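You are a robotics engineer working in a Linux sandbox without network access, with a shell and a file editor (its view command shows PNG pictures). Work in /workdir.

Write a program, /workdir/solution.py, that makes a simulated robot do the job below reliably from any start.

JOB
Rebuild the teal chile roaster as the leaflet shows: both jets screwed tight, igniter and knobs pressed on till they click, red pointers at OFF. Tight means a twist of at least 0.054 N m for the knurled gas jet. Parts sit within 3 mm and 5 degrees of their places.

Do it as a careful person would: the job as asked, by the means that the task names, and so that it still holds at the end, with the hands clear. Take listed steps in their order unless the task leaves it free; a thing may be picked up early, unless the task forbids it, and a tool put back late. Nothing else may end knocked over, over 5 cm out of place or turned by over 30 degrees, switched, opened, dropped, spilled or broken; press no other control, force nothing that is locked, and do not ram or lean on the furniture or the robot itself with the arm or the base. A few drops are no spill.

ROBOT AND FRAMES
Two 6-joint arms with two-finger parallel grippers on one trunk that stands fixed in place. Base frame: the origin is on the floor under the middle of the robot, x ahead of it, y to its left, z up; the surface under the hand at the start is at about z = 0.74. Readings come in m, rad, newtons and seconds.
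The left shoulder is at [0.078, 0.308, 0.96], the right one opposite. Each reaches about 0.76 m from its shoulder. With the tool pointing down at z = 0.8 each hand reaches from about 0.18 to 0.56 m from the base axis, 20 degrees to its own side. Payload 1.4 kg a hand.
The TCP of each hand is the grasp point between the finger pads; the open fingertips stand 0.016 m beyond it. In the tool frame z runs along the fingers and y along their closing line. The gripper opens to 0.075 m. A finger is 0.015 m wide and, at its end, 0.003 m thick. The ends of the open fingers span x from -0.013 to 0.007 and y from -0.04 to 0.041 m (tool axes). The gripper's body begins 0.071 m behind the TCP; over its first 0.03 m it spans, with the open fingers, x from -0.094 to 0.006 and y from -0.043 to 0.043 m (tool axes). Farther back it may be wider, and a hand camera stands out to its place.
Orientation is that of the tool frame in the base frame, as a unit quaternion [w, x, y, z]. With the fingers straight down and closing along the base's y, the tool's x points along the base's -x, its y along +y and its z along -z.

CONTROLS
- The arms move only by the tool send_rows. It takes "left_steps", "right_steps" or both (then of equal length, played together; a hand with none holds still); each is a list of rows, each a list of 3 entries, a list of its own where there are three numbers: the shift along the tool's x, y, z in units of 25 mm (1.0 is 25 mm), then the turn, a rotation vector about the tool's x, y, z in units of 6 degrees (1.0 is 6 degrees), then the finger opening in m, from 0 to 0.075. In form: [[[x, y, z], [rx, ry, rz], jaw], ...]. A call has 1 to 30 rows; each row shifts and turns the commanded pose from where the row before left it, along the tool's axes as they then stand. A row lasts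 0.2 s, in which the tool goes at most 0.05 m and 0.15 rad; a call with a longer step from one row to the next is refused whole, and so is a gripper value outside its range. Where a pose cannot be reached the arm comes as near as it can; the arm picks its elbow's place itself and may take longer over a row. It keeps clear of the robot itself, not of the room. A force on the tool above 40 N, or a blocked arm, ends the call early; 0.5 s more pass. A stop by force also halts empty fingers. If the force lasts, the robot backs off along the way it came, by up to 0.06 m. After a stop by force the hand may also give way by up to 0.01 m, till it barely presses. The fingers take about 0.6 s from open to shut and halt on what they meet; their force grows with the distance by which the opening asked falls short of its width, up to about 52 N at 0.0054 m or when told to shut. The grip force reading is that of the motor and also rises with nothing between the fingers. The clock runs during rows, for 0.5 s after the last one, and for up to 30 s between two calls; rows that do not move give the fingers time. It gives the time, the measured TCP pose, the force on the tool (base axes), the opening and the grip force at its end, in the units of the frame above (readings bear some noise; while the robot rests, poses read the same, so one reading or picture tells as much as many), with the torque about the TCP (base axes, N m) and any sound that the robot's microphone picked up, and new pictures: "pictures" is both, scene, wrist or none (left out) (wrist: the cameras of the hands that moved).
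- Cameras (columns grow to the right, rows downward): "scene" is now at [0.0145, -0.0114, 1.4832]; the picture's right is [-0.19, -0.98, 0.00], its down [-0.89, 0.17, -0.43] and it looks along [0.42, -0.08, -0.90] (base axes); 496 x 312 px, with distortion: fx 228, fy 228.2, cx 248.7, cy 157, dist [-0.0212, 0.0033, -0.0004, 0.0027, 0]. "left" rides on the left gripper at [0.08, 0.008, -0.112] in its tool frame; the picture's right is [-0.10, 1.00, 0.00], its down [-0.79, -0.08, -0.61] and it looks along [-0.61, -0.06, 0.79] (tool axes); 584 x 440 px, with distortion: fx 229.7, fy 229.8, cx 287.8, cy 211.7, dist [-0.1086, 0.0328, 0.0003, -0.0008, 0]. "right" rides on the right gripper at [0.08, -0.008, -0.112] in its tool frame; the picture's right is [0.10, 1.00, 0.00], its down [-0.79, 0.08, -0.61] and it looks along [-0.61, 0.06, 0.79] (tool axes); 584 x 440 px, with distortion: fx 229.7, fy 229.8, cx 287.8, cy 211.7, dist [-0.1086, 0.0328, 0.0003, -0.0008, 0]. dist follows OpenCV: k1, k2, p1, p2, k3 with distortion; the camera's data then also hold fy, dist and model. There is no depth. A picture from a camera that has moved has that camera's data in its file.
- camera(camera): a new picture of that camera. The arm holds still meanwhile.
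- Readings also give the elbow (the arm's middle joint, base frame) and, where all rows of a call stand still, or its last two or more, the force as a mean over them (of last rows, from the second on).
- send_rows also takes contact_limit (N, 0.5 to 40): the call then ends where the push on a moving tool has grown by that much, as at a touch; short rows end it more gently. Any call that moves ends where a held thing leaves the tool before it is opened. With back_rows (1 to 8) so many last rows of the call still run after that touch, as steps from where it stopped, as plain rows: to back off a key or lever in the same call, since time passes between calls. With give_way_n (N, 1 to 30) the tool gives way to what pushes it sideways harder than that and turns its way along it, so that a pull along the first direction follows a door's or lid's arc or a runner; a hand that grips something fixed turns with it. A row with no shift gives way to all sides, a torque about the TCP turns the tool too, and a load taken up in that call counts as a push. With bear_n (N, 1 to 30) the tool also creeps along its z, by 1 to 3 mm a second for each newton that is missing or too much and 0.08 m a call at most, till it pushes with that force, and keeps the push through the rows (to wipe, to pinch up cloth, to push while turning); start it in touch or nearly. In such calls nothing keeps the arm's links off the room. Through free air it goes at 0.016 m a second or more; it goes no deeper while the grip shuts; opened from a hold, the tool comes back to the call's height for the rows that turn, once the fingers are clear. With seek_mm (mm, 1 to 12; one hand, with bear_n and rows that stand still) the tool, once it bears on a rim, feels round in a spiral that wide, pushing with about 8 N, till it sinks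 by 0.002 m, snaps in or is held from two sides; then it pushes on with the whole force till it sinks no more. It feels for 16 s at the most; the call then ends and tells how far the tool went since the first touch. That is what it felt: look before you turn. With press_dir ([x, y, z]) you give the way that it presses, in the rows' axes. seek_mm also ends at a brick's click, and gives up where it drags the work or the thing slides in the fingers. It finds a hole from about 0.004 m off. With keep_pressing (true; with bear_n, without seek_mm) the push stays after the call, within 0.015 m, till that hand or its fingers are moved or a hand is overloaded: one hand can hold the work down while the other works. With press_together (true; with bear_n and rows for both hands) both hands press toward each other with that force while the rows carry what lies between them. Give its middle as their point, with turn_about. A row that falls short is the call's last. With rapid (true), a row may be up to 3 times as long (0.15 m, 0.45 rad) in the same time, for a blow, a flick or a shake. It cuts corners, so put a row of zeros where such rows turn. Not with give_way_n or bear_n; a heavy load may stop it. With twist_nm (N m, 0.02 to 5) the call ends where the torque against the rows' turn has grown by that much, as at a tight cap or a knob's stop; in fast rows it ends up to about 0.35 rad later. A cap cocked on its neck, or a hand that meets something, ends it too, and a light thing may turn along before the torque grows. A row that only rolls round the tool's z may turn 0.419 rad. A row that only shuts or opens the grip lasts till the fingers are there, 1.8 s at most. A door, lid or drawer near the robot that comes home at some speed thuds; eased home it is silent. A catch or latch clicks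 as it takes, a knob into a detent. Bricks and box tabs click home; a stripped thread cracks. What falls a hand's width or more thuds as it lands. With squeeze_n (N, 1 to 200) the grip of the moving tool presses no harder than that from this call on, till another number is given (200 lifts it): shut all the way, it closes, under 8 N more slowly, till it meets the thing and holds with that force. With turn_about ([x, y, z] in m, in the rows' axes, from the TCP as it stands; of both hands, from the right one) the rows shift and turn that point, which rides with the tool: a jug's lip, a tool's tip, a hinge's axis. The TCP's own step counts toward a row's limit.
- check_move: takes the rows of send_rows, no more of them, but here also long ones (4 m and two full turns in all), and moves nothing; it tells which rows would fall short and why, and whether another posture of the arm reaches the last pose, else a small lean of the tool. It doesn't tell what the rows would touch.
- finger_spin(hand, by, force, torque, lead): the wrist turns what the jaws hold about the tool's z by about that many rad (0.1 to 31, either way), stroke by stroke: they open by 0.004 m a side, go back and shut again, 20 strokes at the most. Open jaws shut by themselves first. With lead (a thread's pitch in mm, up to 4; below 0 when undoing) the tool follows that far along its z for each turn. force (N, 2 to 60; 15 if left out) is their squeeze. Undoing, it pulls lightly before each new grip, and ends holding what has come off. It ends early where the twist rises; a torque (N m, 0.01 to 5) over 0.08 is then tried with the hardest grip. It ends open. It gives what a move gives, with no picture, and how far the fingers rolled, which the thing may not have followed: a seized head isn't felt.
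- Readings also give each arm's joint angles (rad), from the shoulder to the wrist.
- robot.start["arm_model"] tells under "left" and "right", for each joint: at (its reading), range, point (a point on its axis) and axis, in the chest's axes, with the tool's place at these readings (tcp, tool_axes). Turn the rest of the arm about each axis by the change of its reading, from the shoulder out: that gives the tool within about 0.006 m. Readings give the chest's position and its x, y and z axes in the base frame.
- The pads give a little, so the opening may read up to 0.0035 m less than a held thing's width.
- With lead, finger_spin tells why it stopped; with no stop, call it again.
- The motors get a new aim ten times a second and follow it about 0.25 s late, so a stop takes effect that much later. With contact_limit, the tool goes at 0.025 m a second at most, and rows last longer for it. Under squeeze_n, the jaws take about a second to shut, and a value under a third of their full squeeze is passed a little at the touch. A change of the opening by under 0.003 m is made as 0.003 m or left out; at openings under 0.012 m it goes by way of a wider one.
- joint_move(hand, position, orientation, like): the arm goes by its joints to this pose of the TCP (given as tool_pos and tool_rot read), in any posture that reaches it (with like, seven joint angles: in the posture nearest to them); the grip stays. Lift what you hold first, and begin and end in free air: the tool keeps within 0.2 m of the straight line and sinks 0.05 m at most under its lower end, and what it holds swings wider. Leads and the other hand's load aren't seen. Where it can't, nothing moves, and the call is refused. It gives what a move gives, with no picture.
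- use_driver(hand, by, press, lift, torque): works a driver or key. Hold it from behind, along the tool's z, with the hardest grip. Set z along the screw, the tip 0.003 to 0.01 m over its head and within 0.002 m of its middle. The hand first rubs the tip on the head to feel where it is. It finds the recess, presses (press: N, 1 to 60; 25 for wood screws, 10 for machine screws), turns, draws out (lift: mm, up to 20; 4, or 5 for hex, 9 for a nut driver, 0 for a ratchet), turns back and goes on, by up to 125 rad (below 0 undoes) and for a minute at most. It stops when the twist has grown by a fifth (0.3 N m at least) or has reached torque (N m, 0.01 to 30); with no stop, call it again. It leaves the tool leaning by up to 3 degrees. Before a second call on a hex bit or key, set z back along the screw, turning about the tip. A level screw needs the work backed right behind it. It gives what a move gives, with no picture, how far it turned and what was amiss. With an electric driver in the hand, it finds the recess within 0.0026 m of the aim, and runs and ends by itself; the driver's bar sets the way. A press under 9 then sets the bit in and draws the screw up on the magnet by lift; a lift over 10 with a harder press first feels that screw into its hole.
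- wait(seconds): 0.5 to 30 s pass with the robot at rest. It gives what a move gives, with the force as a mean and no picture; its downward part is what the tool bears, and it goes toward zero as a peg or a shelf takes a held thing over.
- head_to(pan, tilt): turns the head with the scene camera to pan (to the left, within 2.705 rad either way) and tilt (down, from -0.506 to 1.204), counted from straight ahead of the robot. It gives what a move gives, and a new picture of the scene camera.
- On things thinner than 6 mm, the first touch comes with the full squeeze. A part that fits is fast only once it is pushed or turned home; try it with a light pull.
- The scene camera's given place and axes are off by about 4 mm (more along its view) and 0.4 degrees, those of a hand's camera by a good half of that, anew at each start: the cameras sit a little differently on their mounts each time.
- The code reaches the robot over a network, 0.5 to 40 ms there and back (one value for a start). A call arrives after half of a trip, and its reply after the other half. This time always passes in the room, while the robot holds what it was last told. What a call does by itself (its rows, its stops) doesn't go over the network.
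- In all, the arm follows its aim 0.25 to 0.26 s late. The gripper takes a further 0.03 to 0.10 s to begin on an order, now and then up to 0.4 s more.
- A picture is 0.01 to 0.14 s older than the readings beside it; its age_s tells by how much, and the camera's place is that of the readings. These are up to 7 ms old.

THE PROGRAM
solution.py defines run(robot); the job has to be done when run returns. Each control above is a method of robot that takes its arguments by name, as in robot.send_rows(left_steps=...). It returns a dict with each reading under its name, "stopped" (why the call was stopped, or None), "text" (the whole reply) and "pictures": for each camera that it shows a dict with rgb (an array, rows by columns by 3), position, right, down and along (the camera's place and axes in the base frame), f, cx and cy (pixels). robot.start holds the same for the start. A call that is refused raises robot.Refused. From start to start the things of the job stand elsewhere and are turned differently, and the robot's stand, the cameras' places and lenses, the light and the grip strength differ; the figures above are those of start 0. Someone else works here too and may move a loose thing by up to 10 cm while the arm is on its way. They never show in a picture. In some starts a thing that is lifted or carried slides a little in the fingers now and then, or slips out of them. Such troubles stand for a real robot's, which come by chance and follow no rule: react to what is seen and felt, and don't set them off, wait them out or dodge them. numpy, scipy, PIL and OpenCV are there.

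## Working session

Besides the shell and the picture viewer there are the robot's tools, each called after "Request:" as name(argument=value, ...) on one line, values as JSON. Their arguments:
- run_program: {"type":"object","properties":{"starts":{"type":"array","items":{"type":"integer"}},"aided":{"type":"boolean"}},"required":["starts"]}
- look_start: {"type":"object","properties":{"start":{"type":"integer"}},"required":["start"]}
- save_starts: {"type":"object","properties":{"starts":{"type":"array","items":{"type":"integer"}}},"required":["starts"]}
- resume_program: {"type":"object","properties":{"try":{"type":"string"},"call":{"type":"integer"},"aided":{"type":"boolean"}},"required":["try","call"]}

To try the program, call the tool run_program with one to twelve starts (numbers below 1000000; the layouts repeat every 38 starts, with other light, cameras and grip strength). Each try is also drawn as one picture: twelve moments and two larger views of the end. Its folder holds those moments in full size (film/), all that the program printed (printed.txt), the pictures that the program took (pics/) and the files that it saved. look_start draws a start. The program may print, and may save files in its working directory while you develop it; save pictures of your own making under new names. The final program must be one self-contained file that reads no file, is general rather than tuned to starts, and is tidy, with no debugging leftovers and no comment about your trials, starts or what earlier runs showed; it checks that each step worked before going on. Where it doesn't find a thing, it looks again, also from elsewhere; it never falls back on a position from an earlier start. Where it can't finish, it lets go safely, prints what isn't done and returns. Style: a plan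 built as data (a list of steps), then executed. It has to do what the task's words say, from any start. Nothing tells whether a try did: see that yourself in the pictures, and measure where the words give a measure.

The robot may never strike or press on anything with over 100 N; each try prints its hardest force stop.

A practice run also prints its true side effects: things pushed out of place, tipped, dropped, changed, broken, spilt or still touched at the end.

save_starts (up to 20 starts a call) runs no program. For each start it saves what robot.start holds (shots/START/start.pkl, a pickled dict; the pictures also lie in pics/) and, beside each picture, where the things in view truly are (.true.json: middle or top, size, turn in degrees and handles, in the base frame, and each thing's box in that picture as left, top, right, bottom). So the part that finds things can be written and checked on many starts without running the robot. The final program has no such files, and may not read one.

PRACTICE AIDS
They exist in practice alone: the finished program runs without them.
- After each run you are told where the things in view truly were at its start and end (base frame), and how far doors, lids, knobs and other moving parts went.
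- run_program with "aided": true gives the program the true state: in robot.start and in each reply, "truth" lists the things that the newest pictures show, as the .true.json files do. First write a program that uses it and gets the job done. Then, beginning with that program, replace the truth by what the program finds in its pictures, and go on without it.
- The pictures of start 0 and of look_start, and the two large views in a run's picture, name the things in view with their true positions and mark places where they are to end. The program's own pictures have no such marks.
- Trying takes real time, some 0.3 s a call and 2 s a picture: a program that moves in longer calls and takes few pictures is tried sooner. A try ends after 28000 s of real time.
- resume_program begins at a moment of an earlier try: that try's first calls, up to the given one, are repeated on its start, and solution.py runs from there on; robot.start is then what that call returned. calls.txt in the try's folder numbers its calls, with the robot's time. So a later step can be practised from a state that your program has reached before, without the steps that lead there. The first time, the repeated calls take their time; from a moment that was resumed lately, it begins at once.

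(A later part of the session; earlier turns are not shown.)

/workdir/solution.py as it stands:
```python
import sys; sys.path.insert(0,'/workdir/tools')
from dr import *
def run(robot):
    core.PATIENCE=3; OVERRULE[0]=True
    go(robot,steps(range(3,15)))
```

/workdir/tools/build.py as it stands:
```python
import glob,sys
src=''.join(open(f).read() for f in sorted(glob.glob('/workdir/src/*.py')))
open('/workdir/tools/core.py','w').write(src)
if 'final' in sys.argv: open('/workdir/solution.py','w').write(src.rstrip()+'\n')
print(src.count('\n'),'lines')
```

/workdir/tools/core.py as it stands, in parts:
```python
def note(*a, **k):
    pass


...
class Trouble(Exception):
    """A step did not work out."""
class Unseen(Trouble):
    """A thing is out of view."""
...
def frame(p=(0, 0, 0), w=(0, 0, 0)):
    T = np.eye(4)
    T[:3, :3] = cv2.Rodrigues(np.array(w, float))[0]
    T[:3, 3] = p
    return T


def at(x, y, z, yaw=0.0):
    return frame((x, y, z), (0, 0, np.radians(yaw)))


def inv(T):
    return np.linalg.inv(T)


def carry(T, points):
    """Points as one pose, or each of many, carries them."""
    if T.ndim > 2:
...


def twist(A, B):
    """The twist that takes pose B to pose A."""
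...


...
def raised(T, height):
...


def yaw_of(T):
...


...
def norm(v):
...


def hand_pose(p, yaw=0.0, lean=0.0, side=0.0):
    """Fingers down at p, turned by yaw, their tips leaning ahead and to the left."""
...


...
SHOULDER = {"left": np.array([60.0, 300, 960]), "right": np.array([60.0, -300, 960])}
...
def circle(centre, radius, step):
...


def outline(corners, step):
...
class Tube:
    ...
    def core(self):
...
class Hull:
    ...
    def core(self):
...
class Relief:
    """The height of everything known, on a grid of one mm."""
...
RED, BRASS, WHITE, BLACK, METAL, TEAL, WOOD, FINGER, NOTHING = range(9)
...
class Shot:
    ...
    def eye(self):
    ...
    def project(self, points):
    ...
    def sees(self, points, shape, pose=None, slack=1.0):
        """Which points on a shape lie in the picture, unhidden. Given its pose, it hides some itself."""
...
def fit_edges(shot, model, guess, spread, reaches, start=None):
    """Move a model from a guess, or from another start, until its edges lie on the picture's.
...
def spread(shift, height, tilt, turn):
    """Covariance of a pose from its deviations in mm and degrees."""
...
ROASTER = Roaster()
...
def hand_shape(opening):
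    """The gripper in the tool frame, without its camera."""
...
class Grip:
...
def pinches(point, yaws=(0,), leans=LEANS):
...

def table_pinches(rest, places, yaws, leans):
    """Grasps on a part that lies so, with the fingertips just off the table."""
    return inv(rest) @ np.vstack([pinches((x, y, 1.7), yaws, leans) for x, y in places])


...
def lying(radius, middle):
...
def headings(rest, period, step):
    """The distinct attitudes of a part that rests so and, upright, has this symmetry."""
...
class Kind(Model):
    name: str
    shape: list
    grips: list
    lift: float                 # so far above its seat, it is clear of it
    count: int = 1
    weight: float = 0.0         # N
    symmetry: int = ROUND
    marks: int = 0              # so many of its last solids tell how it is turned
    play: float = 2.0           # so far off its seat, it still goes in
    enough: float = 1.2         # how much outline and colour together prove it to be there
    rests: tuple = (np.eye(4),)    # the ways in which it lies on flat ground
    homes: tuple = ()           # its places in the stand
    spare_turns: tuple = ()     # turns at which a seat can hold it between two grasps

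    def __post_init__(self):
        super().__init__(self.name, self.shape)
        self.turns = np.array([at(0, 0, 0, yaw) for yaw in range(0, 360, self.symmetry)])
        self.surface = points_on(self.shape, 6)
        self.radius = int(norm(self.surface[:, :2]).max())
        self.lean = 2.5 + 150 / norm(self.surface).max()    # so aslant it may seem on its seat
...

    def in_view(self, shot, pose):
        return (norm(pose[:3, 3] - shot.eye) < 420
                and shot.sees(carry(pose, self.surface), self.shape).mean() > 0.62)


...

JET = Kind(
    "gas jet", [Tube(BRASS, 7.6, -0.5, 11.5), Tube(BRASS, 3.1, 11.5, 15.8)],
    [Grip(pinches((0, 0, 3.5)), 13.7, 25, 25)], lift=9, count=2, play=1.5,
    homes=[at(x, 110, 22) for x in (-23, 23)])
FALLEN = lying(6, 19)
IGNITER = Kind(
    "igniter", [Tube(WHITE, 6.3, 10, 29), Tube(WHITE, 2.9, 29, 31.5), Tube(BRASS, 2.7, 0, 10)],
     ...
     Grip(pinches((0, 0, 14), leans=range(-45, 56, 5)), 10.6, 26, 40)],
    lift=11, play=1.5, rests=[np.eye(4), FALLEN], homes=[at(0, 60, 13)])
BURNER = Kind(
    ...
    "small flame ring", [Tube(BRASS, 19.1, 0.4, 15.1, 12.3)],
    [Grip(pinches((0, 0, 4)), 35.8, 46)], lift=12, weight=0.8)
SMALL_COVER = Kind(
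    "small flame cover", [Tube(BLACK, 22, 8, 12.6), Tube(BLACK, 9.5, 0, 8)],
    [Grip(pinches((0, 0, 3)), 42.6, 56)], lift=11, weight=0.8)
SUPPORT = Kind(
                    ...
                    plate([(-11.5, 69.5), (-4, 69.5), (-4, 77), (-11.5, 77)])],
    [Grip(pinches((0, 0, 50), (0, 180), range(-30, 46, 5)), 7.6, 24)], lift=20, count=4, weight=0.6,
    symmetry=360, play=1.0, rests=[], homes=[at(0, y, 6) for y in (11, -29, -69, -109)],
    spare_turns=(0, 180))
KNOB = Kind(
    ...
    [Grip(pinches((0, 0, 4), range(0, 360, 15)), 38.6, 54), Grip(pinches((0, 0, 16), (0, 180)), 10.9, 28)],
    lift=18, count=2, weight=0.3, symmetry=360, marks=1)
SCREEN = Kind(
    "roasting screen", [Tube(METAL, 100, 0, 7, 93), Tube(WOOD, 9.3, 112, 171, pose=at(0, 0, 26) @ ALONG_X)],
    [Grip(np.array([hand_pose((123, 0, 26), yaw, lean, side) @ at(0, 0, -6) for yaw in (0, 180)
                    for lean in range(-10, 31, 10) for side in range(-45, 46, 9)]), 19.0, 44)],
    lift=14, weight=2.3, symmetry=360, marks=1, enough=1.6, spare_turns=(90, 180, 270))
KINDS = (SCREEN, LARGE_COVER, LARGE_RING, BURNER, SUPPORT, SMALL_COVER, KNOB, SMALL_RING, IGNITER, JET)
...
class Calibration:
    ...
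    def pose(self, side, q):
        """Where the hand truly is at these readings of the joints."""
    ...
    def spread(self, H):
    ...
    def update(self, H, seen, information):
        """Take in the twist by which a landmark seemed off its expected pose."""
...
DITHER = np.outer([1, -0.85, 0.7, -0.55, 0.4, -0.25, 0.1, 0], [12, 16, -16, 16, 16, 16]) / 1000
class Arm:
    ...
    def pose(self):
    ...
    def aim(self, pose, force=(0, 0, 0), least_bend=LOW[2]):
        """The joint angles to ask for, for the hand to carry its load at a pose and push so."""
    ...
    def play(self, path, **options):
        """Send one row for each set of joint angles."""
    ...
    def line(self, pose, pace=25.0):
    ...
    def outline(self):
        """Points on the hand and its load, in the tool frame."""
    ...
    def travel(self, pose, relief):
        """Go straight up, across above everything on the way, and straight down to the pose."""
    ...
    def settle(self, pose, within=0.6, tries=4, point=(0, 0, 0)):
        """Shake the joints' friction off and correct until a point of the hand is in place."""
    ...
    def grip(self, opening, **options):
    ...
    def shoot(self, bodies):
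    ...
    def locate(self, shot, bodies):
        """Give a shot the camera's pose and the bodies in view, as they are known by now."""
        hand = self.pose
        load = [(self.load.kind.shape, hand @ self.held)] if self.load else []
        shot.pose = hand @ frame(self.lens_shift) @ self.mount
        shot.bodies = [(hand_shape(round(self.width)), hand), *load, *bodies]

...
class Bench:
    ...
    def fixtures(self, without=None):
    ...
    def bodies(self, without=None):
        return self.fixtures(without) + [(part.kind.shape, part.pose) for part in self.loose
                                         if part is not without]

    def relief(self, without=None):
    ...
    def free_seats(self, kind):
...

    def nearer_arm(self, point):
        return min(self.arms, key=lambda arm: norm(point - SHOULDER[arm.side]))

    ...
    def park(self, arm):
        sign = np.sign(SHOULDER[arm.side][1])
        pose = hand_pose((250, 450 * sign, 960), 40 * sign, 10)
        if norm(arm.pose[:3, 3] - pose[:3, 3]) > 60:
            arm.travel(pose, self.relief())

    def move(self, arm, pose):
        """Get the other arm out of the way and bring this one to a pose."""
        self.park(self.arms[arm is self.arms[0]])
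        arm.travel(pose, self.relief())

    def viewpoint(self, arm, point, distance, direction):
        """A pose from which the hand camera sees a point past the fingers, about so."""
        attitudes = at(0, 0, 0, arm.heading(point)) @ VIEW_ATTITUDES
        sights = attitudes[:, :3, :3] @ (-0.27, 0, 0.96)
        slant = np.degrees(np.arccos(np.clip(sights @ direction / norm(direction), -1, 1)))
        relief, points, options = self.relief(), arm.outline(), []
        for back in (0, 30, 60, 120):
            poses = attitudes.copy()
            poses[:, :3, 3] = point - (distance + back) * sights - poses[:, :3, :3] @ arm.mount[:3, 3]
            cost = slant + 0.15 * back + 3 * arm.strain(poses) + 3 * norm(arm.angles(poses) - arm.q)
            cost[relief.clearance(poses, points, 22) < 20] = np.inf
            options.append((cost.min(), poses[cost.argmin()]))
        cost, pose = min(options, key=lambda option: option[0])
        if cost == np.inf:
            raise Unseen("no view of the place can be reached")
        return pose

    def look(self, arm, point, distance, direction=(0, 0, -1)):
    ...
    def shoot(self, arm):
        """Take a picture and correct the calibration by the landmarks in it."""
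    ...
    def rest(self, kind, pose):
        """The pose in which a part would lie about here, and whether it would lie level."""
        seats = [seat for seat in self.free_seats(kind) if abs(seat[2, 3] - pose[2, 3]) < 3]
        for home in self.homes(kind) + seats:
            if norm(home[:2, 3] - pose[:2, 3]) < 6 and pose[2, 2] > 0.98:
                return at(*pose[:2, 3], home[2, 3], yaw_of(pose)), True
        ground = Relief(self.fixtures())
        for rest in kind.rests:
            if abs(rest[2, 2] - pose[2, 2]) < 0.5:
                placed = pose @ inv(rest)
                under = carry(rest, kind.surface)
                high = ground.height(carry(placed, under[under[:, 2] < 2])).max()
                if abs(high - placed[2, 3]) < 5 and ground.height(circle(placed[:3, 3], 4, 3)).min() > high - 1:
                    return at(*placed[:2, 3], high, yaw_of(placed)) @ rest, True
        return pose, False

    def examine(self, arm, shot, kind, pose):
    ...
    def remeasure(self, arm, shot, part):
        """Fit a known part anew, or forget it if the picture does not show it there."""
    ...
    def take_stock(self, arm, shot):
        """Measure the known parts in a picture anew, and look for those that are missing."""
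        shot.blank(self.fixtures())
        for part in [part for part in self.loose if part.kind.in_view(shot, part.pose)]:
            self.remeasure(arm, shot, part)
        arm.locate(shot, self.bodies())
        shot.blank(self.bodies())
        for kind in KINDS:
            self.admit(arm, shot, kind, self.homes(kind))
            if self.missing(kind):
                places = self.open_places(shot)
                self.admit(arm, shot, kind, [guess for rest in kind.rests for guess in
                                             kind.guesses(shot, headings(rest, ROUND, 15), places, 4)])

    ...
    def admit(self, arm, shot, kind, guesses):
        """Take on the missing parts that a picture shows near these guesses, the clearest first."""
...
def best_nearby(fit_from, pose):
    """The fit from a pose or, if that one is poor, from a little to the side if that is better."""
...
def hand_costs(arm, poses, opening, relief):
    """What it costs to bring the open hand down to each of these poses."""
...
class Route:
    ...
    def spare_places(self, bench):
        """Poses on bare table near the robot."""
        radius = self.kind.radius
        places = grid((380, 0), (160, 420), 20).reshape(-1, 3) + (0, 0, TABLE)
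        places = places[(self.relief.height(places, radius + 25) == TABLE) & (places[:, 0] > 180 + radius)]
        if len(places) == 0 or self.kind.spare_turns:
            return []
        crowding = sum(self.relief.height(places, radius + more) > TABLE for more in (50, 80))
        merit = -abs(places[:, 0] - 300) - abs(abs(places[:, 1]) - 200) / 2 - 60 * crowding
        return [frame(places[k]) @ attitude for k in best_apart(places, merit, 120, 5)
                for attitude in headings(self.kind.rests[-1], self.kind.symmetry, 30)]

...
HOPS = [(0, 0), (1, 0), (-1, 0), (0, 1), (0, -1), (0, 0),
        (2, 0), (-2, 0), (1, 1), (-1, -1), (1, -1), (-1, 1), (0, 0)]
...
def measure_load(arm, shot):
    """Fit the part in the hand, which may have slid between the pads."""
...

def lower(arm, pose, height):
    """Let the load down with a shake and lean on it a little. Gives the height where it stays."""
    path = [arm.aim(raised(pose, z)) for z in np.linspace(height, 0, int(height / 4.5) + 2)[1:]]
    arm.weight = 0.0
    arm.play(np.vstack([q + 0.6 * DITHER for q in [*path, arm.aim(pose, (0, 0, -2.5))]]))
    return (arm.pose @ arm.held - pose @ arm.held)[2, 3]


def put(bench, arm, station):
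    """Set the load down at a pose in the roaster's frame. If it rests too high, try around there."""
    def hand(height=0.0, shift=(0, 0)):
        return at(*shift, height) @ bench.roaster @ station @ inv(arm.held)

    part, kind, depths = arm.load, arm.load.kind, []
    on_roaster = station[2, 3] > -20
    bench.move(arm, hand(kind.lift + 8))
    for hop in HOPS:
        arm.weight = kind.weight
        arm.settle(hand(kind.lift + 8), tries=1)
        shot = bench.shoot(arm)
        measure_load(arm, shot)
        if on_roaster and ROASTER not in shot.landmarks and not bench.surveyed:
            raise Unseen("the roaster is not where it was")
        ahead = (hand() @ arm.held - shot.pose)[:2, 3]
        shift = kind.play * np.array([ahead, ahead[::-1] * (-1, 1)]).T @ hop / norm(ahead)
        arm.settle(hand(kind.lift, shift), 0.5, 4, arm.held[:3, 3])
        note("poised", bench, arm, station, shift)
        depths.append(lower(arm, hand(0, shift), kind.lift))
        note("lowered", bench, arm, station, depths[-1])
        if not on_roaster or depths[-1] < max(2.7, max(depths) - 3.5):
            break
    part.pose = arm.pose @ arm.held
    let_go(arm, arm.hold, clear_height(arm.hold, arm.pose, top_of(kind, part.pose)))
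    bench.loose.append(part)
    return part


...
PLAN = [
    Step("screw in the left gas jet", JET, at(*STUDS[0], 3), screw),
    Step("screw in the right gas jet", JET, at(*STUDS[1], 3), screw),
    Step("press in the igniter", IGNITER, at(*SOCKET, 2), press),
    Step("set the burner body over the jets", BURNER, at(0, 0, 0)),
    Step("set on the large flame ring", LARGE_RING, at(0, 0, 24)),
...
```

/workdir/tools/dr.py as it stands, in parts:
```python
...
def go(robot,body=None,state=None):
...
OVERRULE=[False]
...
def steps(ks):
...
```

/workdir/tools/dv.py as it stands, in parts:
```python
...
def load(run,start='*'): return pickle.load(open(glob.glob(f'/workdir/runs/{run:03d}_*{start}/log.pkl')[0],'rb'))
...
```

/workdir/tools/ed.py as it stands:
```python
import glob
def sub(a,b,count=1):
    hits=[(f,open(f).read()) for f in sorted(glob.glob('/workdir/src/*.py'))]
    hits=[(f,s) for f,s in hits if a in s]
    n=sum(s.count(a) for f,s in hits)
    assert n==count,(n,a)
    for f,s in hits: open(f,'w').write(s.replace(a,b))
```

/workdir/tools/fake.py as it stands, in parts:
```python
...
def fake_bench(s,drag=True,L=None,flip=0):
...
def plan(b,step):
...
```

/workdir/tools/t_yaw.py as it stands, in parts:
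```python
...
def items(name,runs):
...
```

View /workdir/v/a.png

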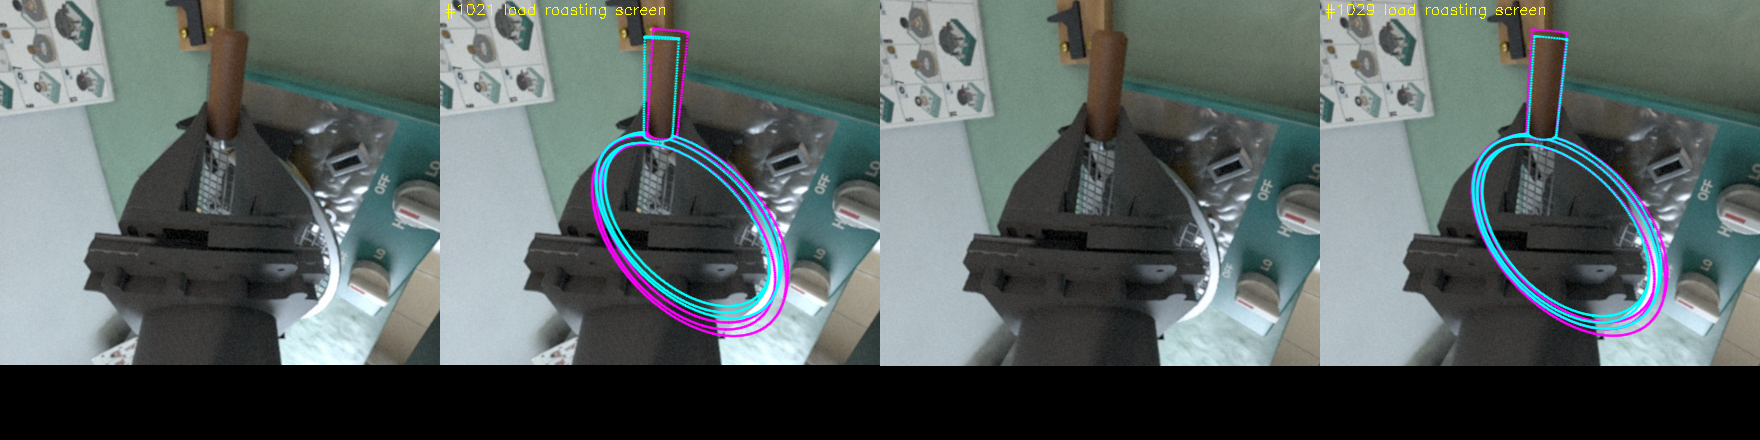

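```bash
cd /workdir; python - <<'E'
import sys; sys.path.insert(0,'tools')
from ed import sub
# kinds
sub('''    play: float = 2.0           # so far off its seat, it still goes in
''','''    play: float = 2.0           # so far off its seat, it still goes in
    rim: float = 5.0            # so far above its seat it rests if it does not
    aside: float = 0.0          # so far beside its seat, it stands out against what is below
''')
sub('''    def in_view(self, shot, pose):''','''    def rest_like(self, pose):
        """The way of lying that this pose comes close to, if any."""
        return next((rest for rest in self.rests if rest[2, :3] @ pose[2, :3] > 0.87), None)

    def in_view(self, shot, pose):''')
sub('''JET = Kind(
    "gas jet", [Tube(BRASS, 7.6, -0.5, 11.5), Tube(BRASS, 3.1, 11.5, 15.8)],
    [Grip(pinches((0, 0, 3.5)), 13.7, 25, 25)], lift=9, count=2, play=1.5,
    homes=[at(x, 110, 22) for x in (-23, 23)])
FALLEN = lying(6, 19)
''','''UPRIGHT, ROLLED, FALLEN = np.eye(4), lying(7.3, 6), lying(6, 19)
FLAT = [at(0, 38 * sign, 3.65) @ frame(w=(sign * np.pi / 2, 0, 0)) for sign in (1, -1)]
JET = Kind(
    "gas jet", [Tube(BRASS, 7.6, -0.5, 11.5), Tube(BRASS, 3.1, 11.5, 15.8)],
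    [Grip(pinches((0, 0, 3.5)), 13.7, 25, 25),
     Grip(table_pinches(ROLLED, [(0, 0)], (0, 180), range(-30, 56, 5), 3.5), 13.7, 25, 25)],
    lift=9, count=2, play=1.5, rests=[UPRIGHT, ROLLED], homes=[at(x, 110, 22) for x in (-23, 23)])
''')
sub('''def table_pinches(rest, places, yaws, leans):
    """Grasps on a part that lies so, with the fingertips just off the table."""
    return inv(rest) @ np.vstack([pinches((x, y, 1.7), yaws, leans) for x, y in places])''','''def table_pinches(rest, places, yaws, leans, gap=1.7):
    """Grasps on a part that lies so, with the fingertips just off the table."""
    return inv(rest) @ np.vstack([pinches((x, y, gap), yaws, leans) for x, y in places])''')
sub('lift=11, play=1.5, rests=[np.eye(4), FALLEN]','lift=11, play=1.5, rim=6, rests=[UPRIGHT, FALLEN]')
sub('''    [Grip(pinches((0, 0, 50), (0, 180), range(-30, 46, 5)), 7.6, 24)], lift=20, count=4, weight=0.6,
    symmetry=360, play=1.0, rests=[], homes=[at(0, y, 6) for y in (11, -29, -69, -109)],
    spare_turns=(0, 180))''','''    [Grip(pinches((0, 0, 24), leans=range(-30, 46, 5)), 7.6, 24),
     Grip(np.vstack([table_pinches(rest, [(0, 0)], (90, 270), range(-30, 56, 5)) for rest in FLAT]), 23, 36)],
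    lift=20, count=4, weight=0.6, symmetry=360, play=1.3, rim=16, aside=17, rests=FLAT,
    homes=[at(0, y, 6) for y in (11, -29, -69, -109)], spare_turns=(0, 180))''')
sub('lift=18, count=2, weight=0.3, symmetry=360, marks=1)','lift=18, count=2, weight=0.3, symmetry=360, marks=1, rim=14)')
sub('''hand_pose((123, 0, 26), yaw, lean, side) @ at(0, 0, -6) for yaw in (0, 180)''','''hand_pose((123, 0, 26), yaw, lean, side) for yaw in (0, 180)''')
sub('lift=14, weight=2.3, symmetry=360, marks=1, enough=1.6,','lift=14, weight=2.3, symmetry=360, marks=1, rim=40, enough=1.6,')
sub('''[Grip(pinches((0, 0, 4)), 35.8, 46)], lift=12, weight=0.8)''','''[Grip(pinches((0, 0, 4)), 35.8, 46)], lift=12, weight=0.8, rim=6)''')
sub('''[Grip(pinches((0, 0, 3)), 42.6, 56)], lift=11, weight=0.8)''','''[Grip(pinches((0, 0, 3)), 42.6, 56)], lift=11, weight=0.8, rim=6)''')
# bench
sub('''        load = [(self.load.kind.shape, hand @ self.held)] if self.load else []
        shot.pose = hand @ frame(self.lens_shift) @ self.mount
        shot.bodies = [(hand_shape(round(self.width)), hand), *load, *bodies]''','''        shot.pose = hand @ frame(self.lens_shift) @ self.mount
        shot.bodies = [(hand_shape(round(self.width)), hand), *bodies]''')
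sub('''        return self.fixtures(without) + [(part.kind.shape, part.pose) for part in self.loose
                                         if part is not without]
''','''        poses = {part: part.pose for part in self.loose}
        poses.update({arm.load: arm.pose @ arm.held for arm in self.arms if arm.load})
        return self.fixtures(without) + [(part.kind.shape, pose) for part, pose in poses.items()
                                         if part is not without]
''')
sub('''    def nearer_arm(self, point):''','''    def other(self, arm):
        return self.arms[arm is self.arms[0]]

    def nearer_arm(self, point):''')
sub('''            arm.travel(pose, self.relief())

    def move(self, arm, pose):
        """Get the other arm out of the way and bring this one to a pose."""
        self.park(self.arms[arm is self.arms[0]])
        arm.travel(pose, self.relief())
''','''            arm.travel(pose, self.relief(without=arm.load))

    def move(self, arm, pose):
        """Bring an arm to a pose. The other one makes way, unless it holds something to be seen."""
        if not self.other(arm).load:
            self.park(self.other(arm))
        arm.travel(pose, self.relief(without=arm.load))
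''')
sub('''relief, points, options = self.relief(), arm.outline(), []''','''relief, points, options = self.relief(without=arm.load), arm.outline(), []''')
sub('''        ground = Relief(self.fixtures())
        for rest in kind.rests:
            if abs(rest[2, 2] - pose[2, 2]) < 0.5:
                placed = pose @ inv(rest)
                under = carry(rest, kind.surface)
                high = ground.height(carry(placed, under[under[:, 2] < 2])).max()
                if abs(high - placed[2, 3]) < 5 and ground.height(circle(placed[:3, 3], 4, 3)).min() > high - 1:
                    return at(*placed[:2, 3], high, yaw_of(placed)) @ rest, True
        return pose, False
''','''        if (rest := kind.rest_like(pose)) is not None:
            ground, placed, under = Relief(self.fixtures()), pose @ inv(rest), carry(rest, kind.surface)
            high = ground.height(carry(placed, under[under[:, 2] < 2])).max()
            if abs(high - placed[2, 3]) < 5 and ground.height(circle(placed[:3, 3], 4, 3)).min() > high - 1:
                return at(*placed[:2, 3], high, yaw_of(placed)) @ rest, True
        return pose, False
''')
sub('''        for part in [part for part in self.loose if part.kind.in_view(shot, part.pose)]:
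            self.remeasure(arm, shot, part)
''','''        for part in [part for part in self.loose if part.kind.in_view(shot, part.pose, 20)]:
            self.remeasure(arm, shot, part)
''')
sub('''    def in_view(self, shot, pose):
        return (norm(pose[:3, 3] - shot.eye) < 420
                and shot.sees(carry(pose, self.surface), self.shape).mean() > 0.62)''','''    def in_view(self, shot, pose, pixels=0):
        """Whether a picture shows most of the part, and at least so large."""
        points = carry(pose, self.surface)
        return (norm(pose[:3, 3] - shot.eye) < 420 and np.ptp(shot.project(points), axis=0).max() > pixels
                and shot.sees(points, self.shape).mean() > 0.62)''')
sub('''            self.admit(arm, shot, kind, self.homes(kind))
''','''            seats = [seat @ at(0, 0, 0, turn) for seat in self.free_seats(kind) for turn in kind.spare_turns]
            self.admit(arm, shot, kind, self.homes(kind) + seats)
''')
# route
sub('''        radius = self.kind.radius
        places = grid''','''        radius, rest = self.kind.radius, self.kind.rest_like(self.part.pose)
        places = grid''')
sub('''        if len(places) == 0 or self.kind.spare_turns:''','''        if len(places) == 0 or rest is None:''')
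sub('headings(self.kind.rests[-1], self.kind.symmetry, 30)','headings(rest, self.kind.symmetry, 30)')
# skills
sub('''def lower(arm, pose, height):
    """Let the load down with a shake and lean on it a little. Gives the height where it stays."""
    path = [arm.aim(raised(pose, z)) for z in np.linspace(height, 0, int(height / 4.5) + 2)[1:]]
    arm.weight = 0.0
    arm.play(np.vstack([q + 0.6 * DITHER for q in [*path, arm.aim(pose, (0, 0, -2.5))]]))
    return (arm.pose @ arm.held - pose @ arm.held)[2, 3]
''','''def watch_load(bench, arm):
    """Measure the screen with the other hand's camera, since its own hand hides most of it."""
    watcher, guess = bench.other(arm), arm.pose @ arm.held
    side = np.sign(SHOULDER[watcher.side][1])
    if (guess - arm.pose)[1, 3] * side > 50:
        shot = bench.look(watcher, guess[:3, 3], 270, (0.3, -0.8 * side, -1))
        fit = best_nearby(lambda start: fit_edges(shot, SCREEN, guess, spread(4, 6, 4, 2),
                                                  (12, 9, 6, 4, 3, 2, 2), start), guess)
        note("load watched roasting screen", shot, SCREEN, fit, twist(fit.pose, guess))
        if fit.score > 0.4 and ROASTER in shot.landmarks:
            arm.held = inv(arm.pose) @ fit.pose


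def lower(arm, pose):
    """Shake the load down while it sinks, and lean on it a little. Gives the height where it stays."""
    def height():
        return (arm.pose @ arm.held - pose @ arm.held)[2, 3]

    for push in (0, arm.weight + 2.5):
        before = np.inf
        while (0 if push else 2) < height() < before - 1.5:
            before = height()
            arm.play(arm.aim(raised(pose, max(0, before - 5)), (0, 0, -push)) + 0.6 * DITHER)
    return height()
''')
i='''    bench.move(arm, hand(kind.lift + 8))
    for hop in HOPS:
        arm.weight = kind.weight
        arm.settle(hand(kind.lift + 8), tries=1)
        shot = bench.shoot(arm)
        measure_load(arm, shot)
        if on_roaster and ROASTER not in shot.landmarks and not bench.surveyed:
            raise Unseen("the roaster is not where it was")
        ahead = (hand() @ arm.held - shot.pose)[:2, 3]
        shift = kind.play * np.array([ahead, ahead[::-1] * (-1, 1)]).T @ hop / norm(ahead)
        arm.settle(hand(kind.lift, shift), 0.5, 4, arm.held[:3, 3])
        note("poised", bench, arm, station, shift)
        depths.append(lower(arm, hand(0, shift), kind.lift))
        note("lowered", bench, arm, station, depths[-1])
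        if not on_roaster or depths[-1] < max(2.7, max(depths) - 3.5):
            break
'''
sub(i,'''    aside = kind.aside * (bench.roaster @ station)[:2, 1]
    bench.move(arm, hand(kind.lift + 8, aside))
    for hop in HOPS:
        arm.settle(hand(kind.lift + 8, aside), tries=1)
        shot = bench.shoot(arm)
        measure_load(arm, shot)
        if on_roaster and ROASTER not in shot.landmarks and not bench.surveyed:
            raise Unseen("the roaster is not where it was")
        if on_roaster and kind is SCREEN:
            watch_load(bench, arm)
        ahead = (hand() @ arm.held - shot.pose)[:2, 3]
        shift = kind.play * np.array([ahead, ahead[::-1] * (-1, 1)]).T @ hop / norm(ahead)
        arm.settle(hand(kind.lift, shift), 0.5, 4, arm.held[:3, 3])
        note("poised", bench, arm, station, shift)
        depths.append(lower(arm, hand(0, shift)))
        note("lowered", bench, arm, station, depths[-1])
        if not on_roaster or depths[-1] < max(0.55 * kind.rim, max(depths) - 0.7 * kind.rim):
            break
        arm.line(hand(kind.lift + 8, shift))
    else:
        raise Trouble(f"the {kind.name} does not go into its seat")
''')
E
python tools/build.py; time python tools/fake.py 0 2 9 11 23 33
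```

```text
2004 lines
0 0Ra0/1.1>0 0Ra0/1.1>0 0Rc0/1.1>0 20La45/0.9>45 20La45/0.9>45 0La0/1.2>0 10La25/1.0>25 1La0/1.8>0 33Ra5/1.1>5+La0/1.4>0 7Ra5/1.0>5 8Ra5/1.0>5 4Ra10/1.0>10 4La10/1.4>10 5La10/1.3>10 112Ra-29/0.6>-29 t5
2 0Ra0/1.3>0 0Ra0/1.2>0 0Rc0/1.2>0 15La40/1.1>40 14La35/1.0>35 0La0/1.4>0 2La0/1.0>0 0La0/1.1>0 30Ra0/1.2>0+La0/1.6>0 5Ra0/1.2>0 5Ra0/1.2>0 0Ra0/1.2>0 4La10/1.8>10 21La25/1.7>25 14Ra18/0.8>18 t4
9 0Ra0/1.3>0 0Ra0/1.1>0 59Rb25/2.0>25+Rb50/2.2>-40 18La40/1.0>40 14La35/1.0>35 0La0/1.5>0 3La0/1.0>0 0La0/1.1>0 5Ra0/1.3>0 5Ra0/1.3>0 5Ra0/1.2>0 34Ra25/1.8>25+La0/1.2>0 20Lb35/2.0>35 9La0/1.4>0 43Ra21/0.8>21+La0/1.5>0 t14
11 0Ra0/1.3>0 0Ra0/1.1>0 63Rb25/2.0>25+Rb-30/2.2>60 15La40/1.1>40 12La30/1.0>30 0La0/1.7>0 3La0/1.0>0 2La0/0.9>0 30Ra0/1.3>0+La0/1.5>0 5Ra0/1.3>0 5Ra0/1.2>0 0Ra0/1.2>0 5Lb10/1.3>10 4La10/1.4>10 19Ra27/0.8>27 t14
23 0Ra0/1.1>0 0Ra0/1.1>0 20Rb50/2.3>-40 49Lb60/0.7>60 22La45/0.9>45 0La0/1.1>0 13La35/1.1>35 9La25/1.1>25 7Ra5/1.0>5 9Ra15/1.2>15 20Ra10/0.9>10 27Rb-35/1.3>-35 25La0/1.6>0+Ra0/1.1>0 29La5/1.0>5+Ra0/1.1>0 155Ra-29/0.5>-29+Ra10/1.9>10 t9
33 0Ra0/1.4>0 0Ra0/1.1>0 120Rb-15/0.6>-15+Rb-30/2.1>60 20La40/0.9>40 21La45/0.9>45 0La0/1.1>0 3La0/1.0>0 0La0/1.1>0 5Ra0/1.3>0 5Ra0/1.2>0 5Ra0/1.2>0 34Ra25/1.7>25+La0/1.3>0 14La35/1.8>35 0La0/1.6>0 47Ra21/0.8>21+La0/1.5>0 t14
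real	1m1.000s
user	0m58.780s
sys	0m1.307s
```

```bash
cd /workdir; python - <<'E'
import sys; sys.path.insert(0,'tools')
from ed import sub
sub('''    for push in (0, arm.weight + 2.5):
        before = np.inf
        while (0 if push else 2) < height() < before - 1.5:
            before = height()
            arm.play(arm.aim(raised(pose, max(0, before - 5)), (0, 0, -push)) + 0.6 * DITHER)
    return height()
''','''    for push, low in ((0, 2), (2.5, 0)):
        before = np.inf
        while low < height() < before - 1.5:
            before = height()
            arm.play(arm.aim(raised(pose, max(0, before - 5)), (0, 0, -push)) + 0.6 * DITHER)
        arm.weight = 0.0
    return height()
''')
sub('''        arm.line(hand(kind.lift + 8, shift))
''','''        arm.weight = kind.weight
        arm.line(hand(kind.lift + 8, shift))
''')
sub('''    squeeze: int = 200

''','''    squeeze: int = 200
    risk: float = 0.0    # what it costs on top, if the hold is poor

''')
sub('''for rest in FLAT]), 23, 36)],''','''for rest in FLAT]),
          23, 36, risk=20)],''')
sub('''range(-30, 56, 5), 3.5), 13.7, 25, 25)],''','''range(-30, 56, 5), 3.5), 13.7, 25, 25, risk=20)],''')
sub('''        return hand_costs(arm, pose @ self.kind.turns[:, None] @ grasps, grip.opening, relief)''','''        return grip.risk + hand_costs(arm, pose @ self.kind.turns[:, None] @ grasps, grip.opening, relief)''')
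E
python tools/build.py; cat > tools/t_plan.py <<'E'
from fake import *
for s in range(int(sys.argv[1]),38,2):
    b=fake_bench(s)
    for step in PLAN[:8]: b.loose.remove(next(p for p in b.loose if p.kind is step.kind)); b.fitted.append(step)
    print(s,' '.join(plan(b,step) for step in PLAN[8:]),flush=True)
E
cd tools; (OMP_NUM_THREADS=1 python t_plan.py 0 > /tmp/p0 & OMP_NUM_THREADS=1 python t_plan.py 1 > /tmp/p1; wait); cat /tmp/p0 /tmp/p1 | sort -n
```

```text
2008 lines
0 33Ra5/1.1>5+La0/1.4>0 7Ra5/1.0>5 8Ra5/1.0>5 4Ra10/1.0>10 4La10/1.4>10 5La10/1.3>10 112Ra-29/0.6>-29
1 32Ra5/1.1>5+La0/1.6>0 7Ra5/1.1>5 7Ra5/1.0>5 3Ra5/1.0>5 6Lb15/1.0>15 21La25/1.6>25 107Ra-29/0.7>-29
2 30Ra0/1.2>0+La0/1.6>0 5Ra0/1.2>0 5Ra0/1.2>0 0Ra0/1.2>0 4La10/1.8>10 21La25/1.7>25 14Ra18/0.8>18
3 81Ra0/1.2>0+La0/1.1>0 11Ra-5/1.0>-5 5Ra0/1.0>0 2Ra5/1.0>5 4La10/1.3>10 29La0/2.0>0+Ra10/1.2>10 24Ra-21/0.7>-21
4 30Ra0/1.3>0+La0/1.5>0 5Ra0/1.3>0 5Ra0/1.2>0 0Ra0/1.2>0 5Lb10/1.6>10 5Lb10/1.9>10 15Ra18/0.8>18
5 32Ra5/1.1>5+La0/1.6>0 7Ra5/1.1>5 7Ra5/1.0>5 3Ra5/1.0>5 16La-10/1.3>-10 14La5/1.2>5 102Ra-29/0.7>-29
6 30Ra0/1.3>0+La0/1.6>0 5Ra0/1.2>0 5Ra0/1.2>0 0Ra0/1.1>0 5Lb10/1.9>10 7La10/1.0>10 14Ra18/0.8>18
7 32Ra5/1.0>5+La0/1.5>0 11Ra5/1.0>5 22Ra0/0.8>0 3Ra5/1.0>5 5La10/1.6>10 5Lb10/1.6>10 110Ra-29/0.6>-29
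8 32Ra5/1.1>5+La0/1.5>0 3Ra5/1.1>5 13Ra0/0.9>0 2Ra5/1.0>5 5Lb10/1.5>10 21La-5/1.3>-5 110Ra-29/0.6>-29
9 5Ra0/1.3>0 5Ra0/1.3>0 5Ra0/1.2>0 34Ra25/1.8>25+La0/1.2>0 20Lb35/2.0>35 9La0/1.4>0 43Ra21/0.8>21+La0/1.5>0
10 30Ra0/1.3>0+La0/1.5>0 5Ra0/1.3>0 5Ra0/1.2>0 0Ra0/1.2>0 5Lb10/1.5>10 12La-10/1.6>-10 14Ra18/0.8>18
11 30Ra0/1.3>0+La0/1.5>0 5Ra0/1.3>0 5Ra0/1.2>0 0Ra0/1.2>0 5Lb10/1.3>10 4La10/1.4>10 19Ra27/0.8>27
12 30Ra0/1.3>0+La0/1.4>0 5Ra0/1.2>0 5Ra0/1.2>0 0Ra0/1.1>0 4La10/1.6>10 4La10/1.5>10 16Ra-21/0.8>-21
13 30Ra0/1.3>0+La0/1.6>0 5Ra0/1.2>0 5Ra0/1.2>0 0Ra0/1.2>0 17La-10/1.5>-10 19La25/1.8>25 14Ra18/0.8>18
14 30Ra0/1.3>0+La0/1.6>0 5Ra0/1.3>0 5Ra0/1.2>0 0Ra0/1.2>0 4La10/1.8>10 5La10/1.3>10 15Ra-21/0.8>-21
15 30Ra0/1.3>0+La0/1.5>0 5Ra0/1.3>0 5Ra0/1.2>0 0Ra0/1.2>0 4La10/1.6>10 5Lb10/1.4>10 14Ra-21/0.8>-21
16 30Ra0/1.3>0+La0/1.6>0 5Ra0/1.2>0 5Ra0/1.2>0 0Ra0/1.2>0 17La-10/1.6>-10 19La25/1.5>25 14Ra18/0.8>18
17 30Ra0/1.2>0+La0/1.5>0 5Ra0/1.3>0 9Ra0/1.3>0 0Ra0/1.2>0 5Lb10/2.0>10 29La0/1.6>0+La10/2.2>10 16Ra18/0.8>18
18 62Ra0/1.2>0+La0/1.1>0 8Ra-5/1.0>-5 5Ra0/1.1>0 1Ra0/1.0>0 4La10/1.7>10 29La10/1.2>10 24Ra-21/0.7>-21
19 32Ra5/1.0>5+La0/1.5>0 7Ra5/1.0>5 17Ra5/1.0>5 3Ra5/1.0>5 5Lb10/1.3>10 4La10/1.4>10 110Ra-29/0.6>-29
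20 32Ra5/1.1>5+La0/1.5>0 6Ra5/1.1>5 19Ra0/0.9>0 2Ra5/1.0>5 4La10/1.7>10 23La5/1.2>5 110Ra-29/0.6>-29
21 35Ra0/1.3>0+La0/1.3>0 5Ra0/1.2>0 5Ra0/1.2>0 0Ra0/1.1>0 22La-10/1.9>-10 23La25/1.9>25 13Ra-21/0.9>-21
22 32Ra5/1.1>5+La0/1.4>0 8Ra5/1.0>5 8Ra5/1.0>5 4Ra10/1.0>10 5Lb10/1.2>10 37La30/0.7>30 111Ra-29/0.6>-29
23 7Ra5/1.0>5 9Ra15/1.2>15 20Ra10/0.9>10 65Ra15/1.0>15+La0/0.8>0 25La0/1.6>0+Ra0/1.1>0 29La5/1.0>5+Ra0/1.1>0 155Ra-29/0.5>-29+Ra10/1.9>10
24 57Ra0/1.2>0+La0/1.1>0 13Ra-5/1.0>-5 5Ra0/1.1>0 2Ra5/1.1>5 5Lb10/1.4>10 11La20/1.2>20 24Ra-21/0.7>-21
25 30Ra0/1.2>0+La0/1.6>0 34Ra0/1.2>0 30Ra0/1.3>0+La0/1.6>0 0Ra0/1.3>0 5Lb10/1.7>10 4La10/1.5>10 11Ra21/0.9>21
26 33Ra5/1.1>5+La0/1.7>0 53Ra0/0.9>0 32Ra5/1.0>5+La0/1.7>0 3Ra5/1.0>5 5Lb10/1.5>10 4La10/1.7>10 116Ra-29/0.6>-29
28 30Ra0/1.3>0+La0/1.6>0 5Ra0/1.3>0 5Ra0/1.3>0 0Ra0/1.2>0 12La5/1.2>5 17La-10/1.8>-10 12Ra18/0.9>18
30 30Ra0/1.3>0+La0/1.6>0 5Ra0/1.3>0 5Ra0/1.2>0 0Ra0/1.2>0 4La10/1.5>10 23La25/2.3>25 14Ra18/0.8>18
32 30Ra0/1.2>0+La0/1.5>0 5Ra0/1.3>0 9Ra0/1.3>0 0Ra0/1.2>0 4La10/2.0>10 4La10/1.8>10 13Ra18/0.9>18
34 32Ra5/1.1>5+La0/1.4>0 8Ra5/1.0>5 8Ra5/1.0>5 4Ra10/1.0>10 5Lb10/1.4>10 5La10/1.7>10 111Ra-29/0.6>-29
36 30Ra0/1.3>0+La0/1.6>0 5Ra0/1.3>0 5Ra0/1.2>0 0Ra0/1.2>0 5Lb10/1.8>10 4La10/1.3>10 14Ra18/0.8>18Traceback (most recent call last):
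  File "/workdir/tools/t_plan.py", line 4, in <module>
    for step in PLAN[:8]: b.loose.remove(next(p for p in b.loose if p.kind is step.kind)); b.fitted.append(step)
                                         ~~~~^^^^^^^^^^^^^^^^^^^^^^^^^^^^^^^^^^^^^^^^^^^
StopIteration
```

```bash
cd /workdir; cat > solution.py <<'E'
import sys; sys.path.insert(0,'/workdir/tools')
from dr import *
def run(robot):
    core.PATIENCE=3; OVERRULE[0]=True
    go(robot,steps([8,9,10,11,14]))
E
```

```text
(no output)
```

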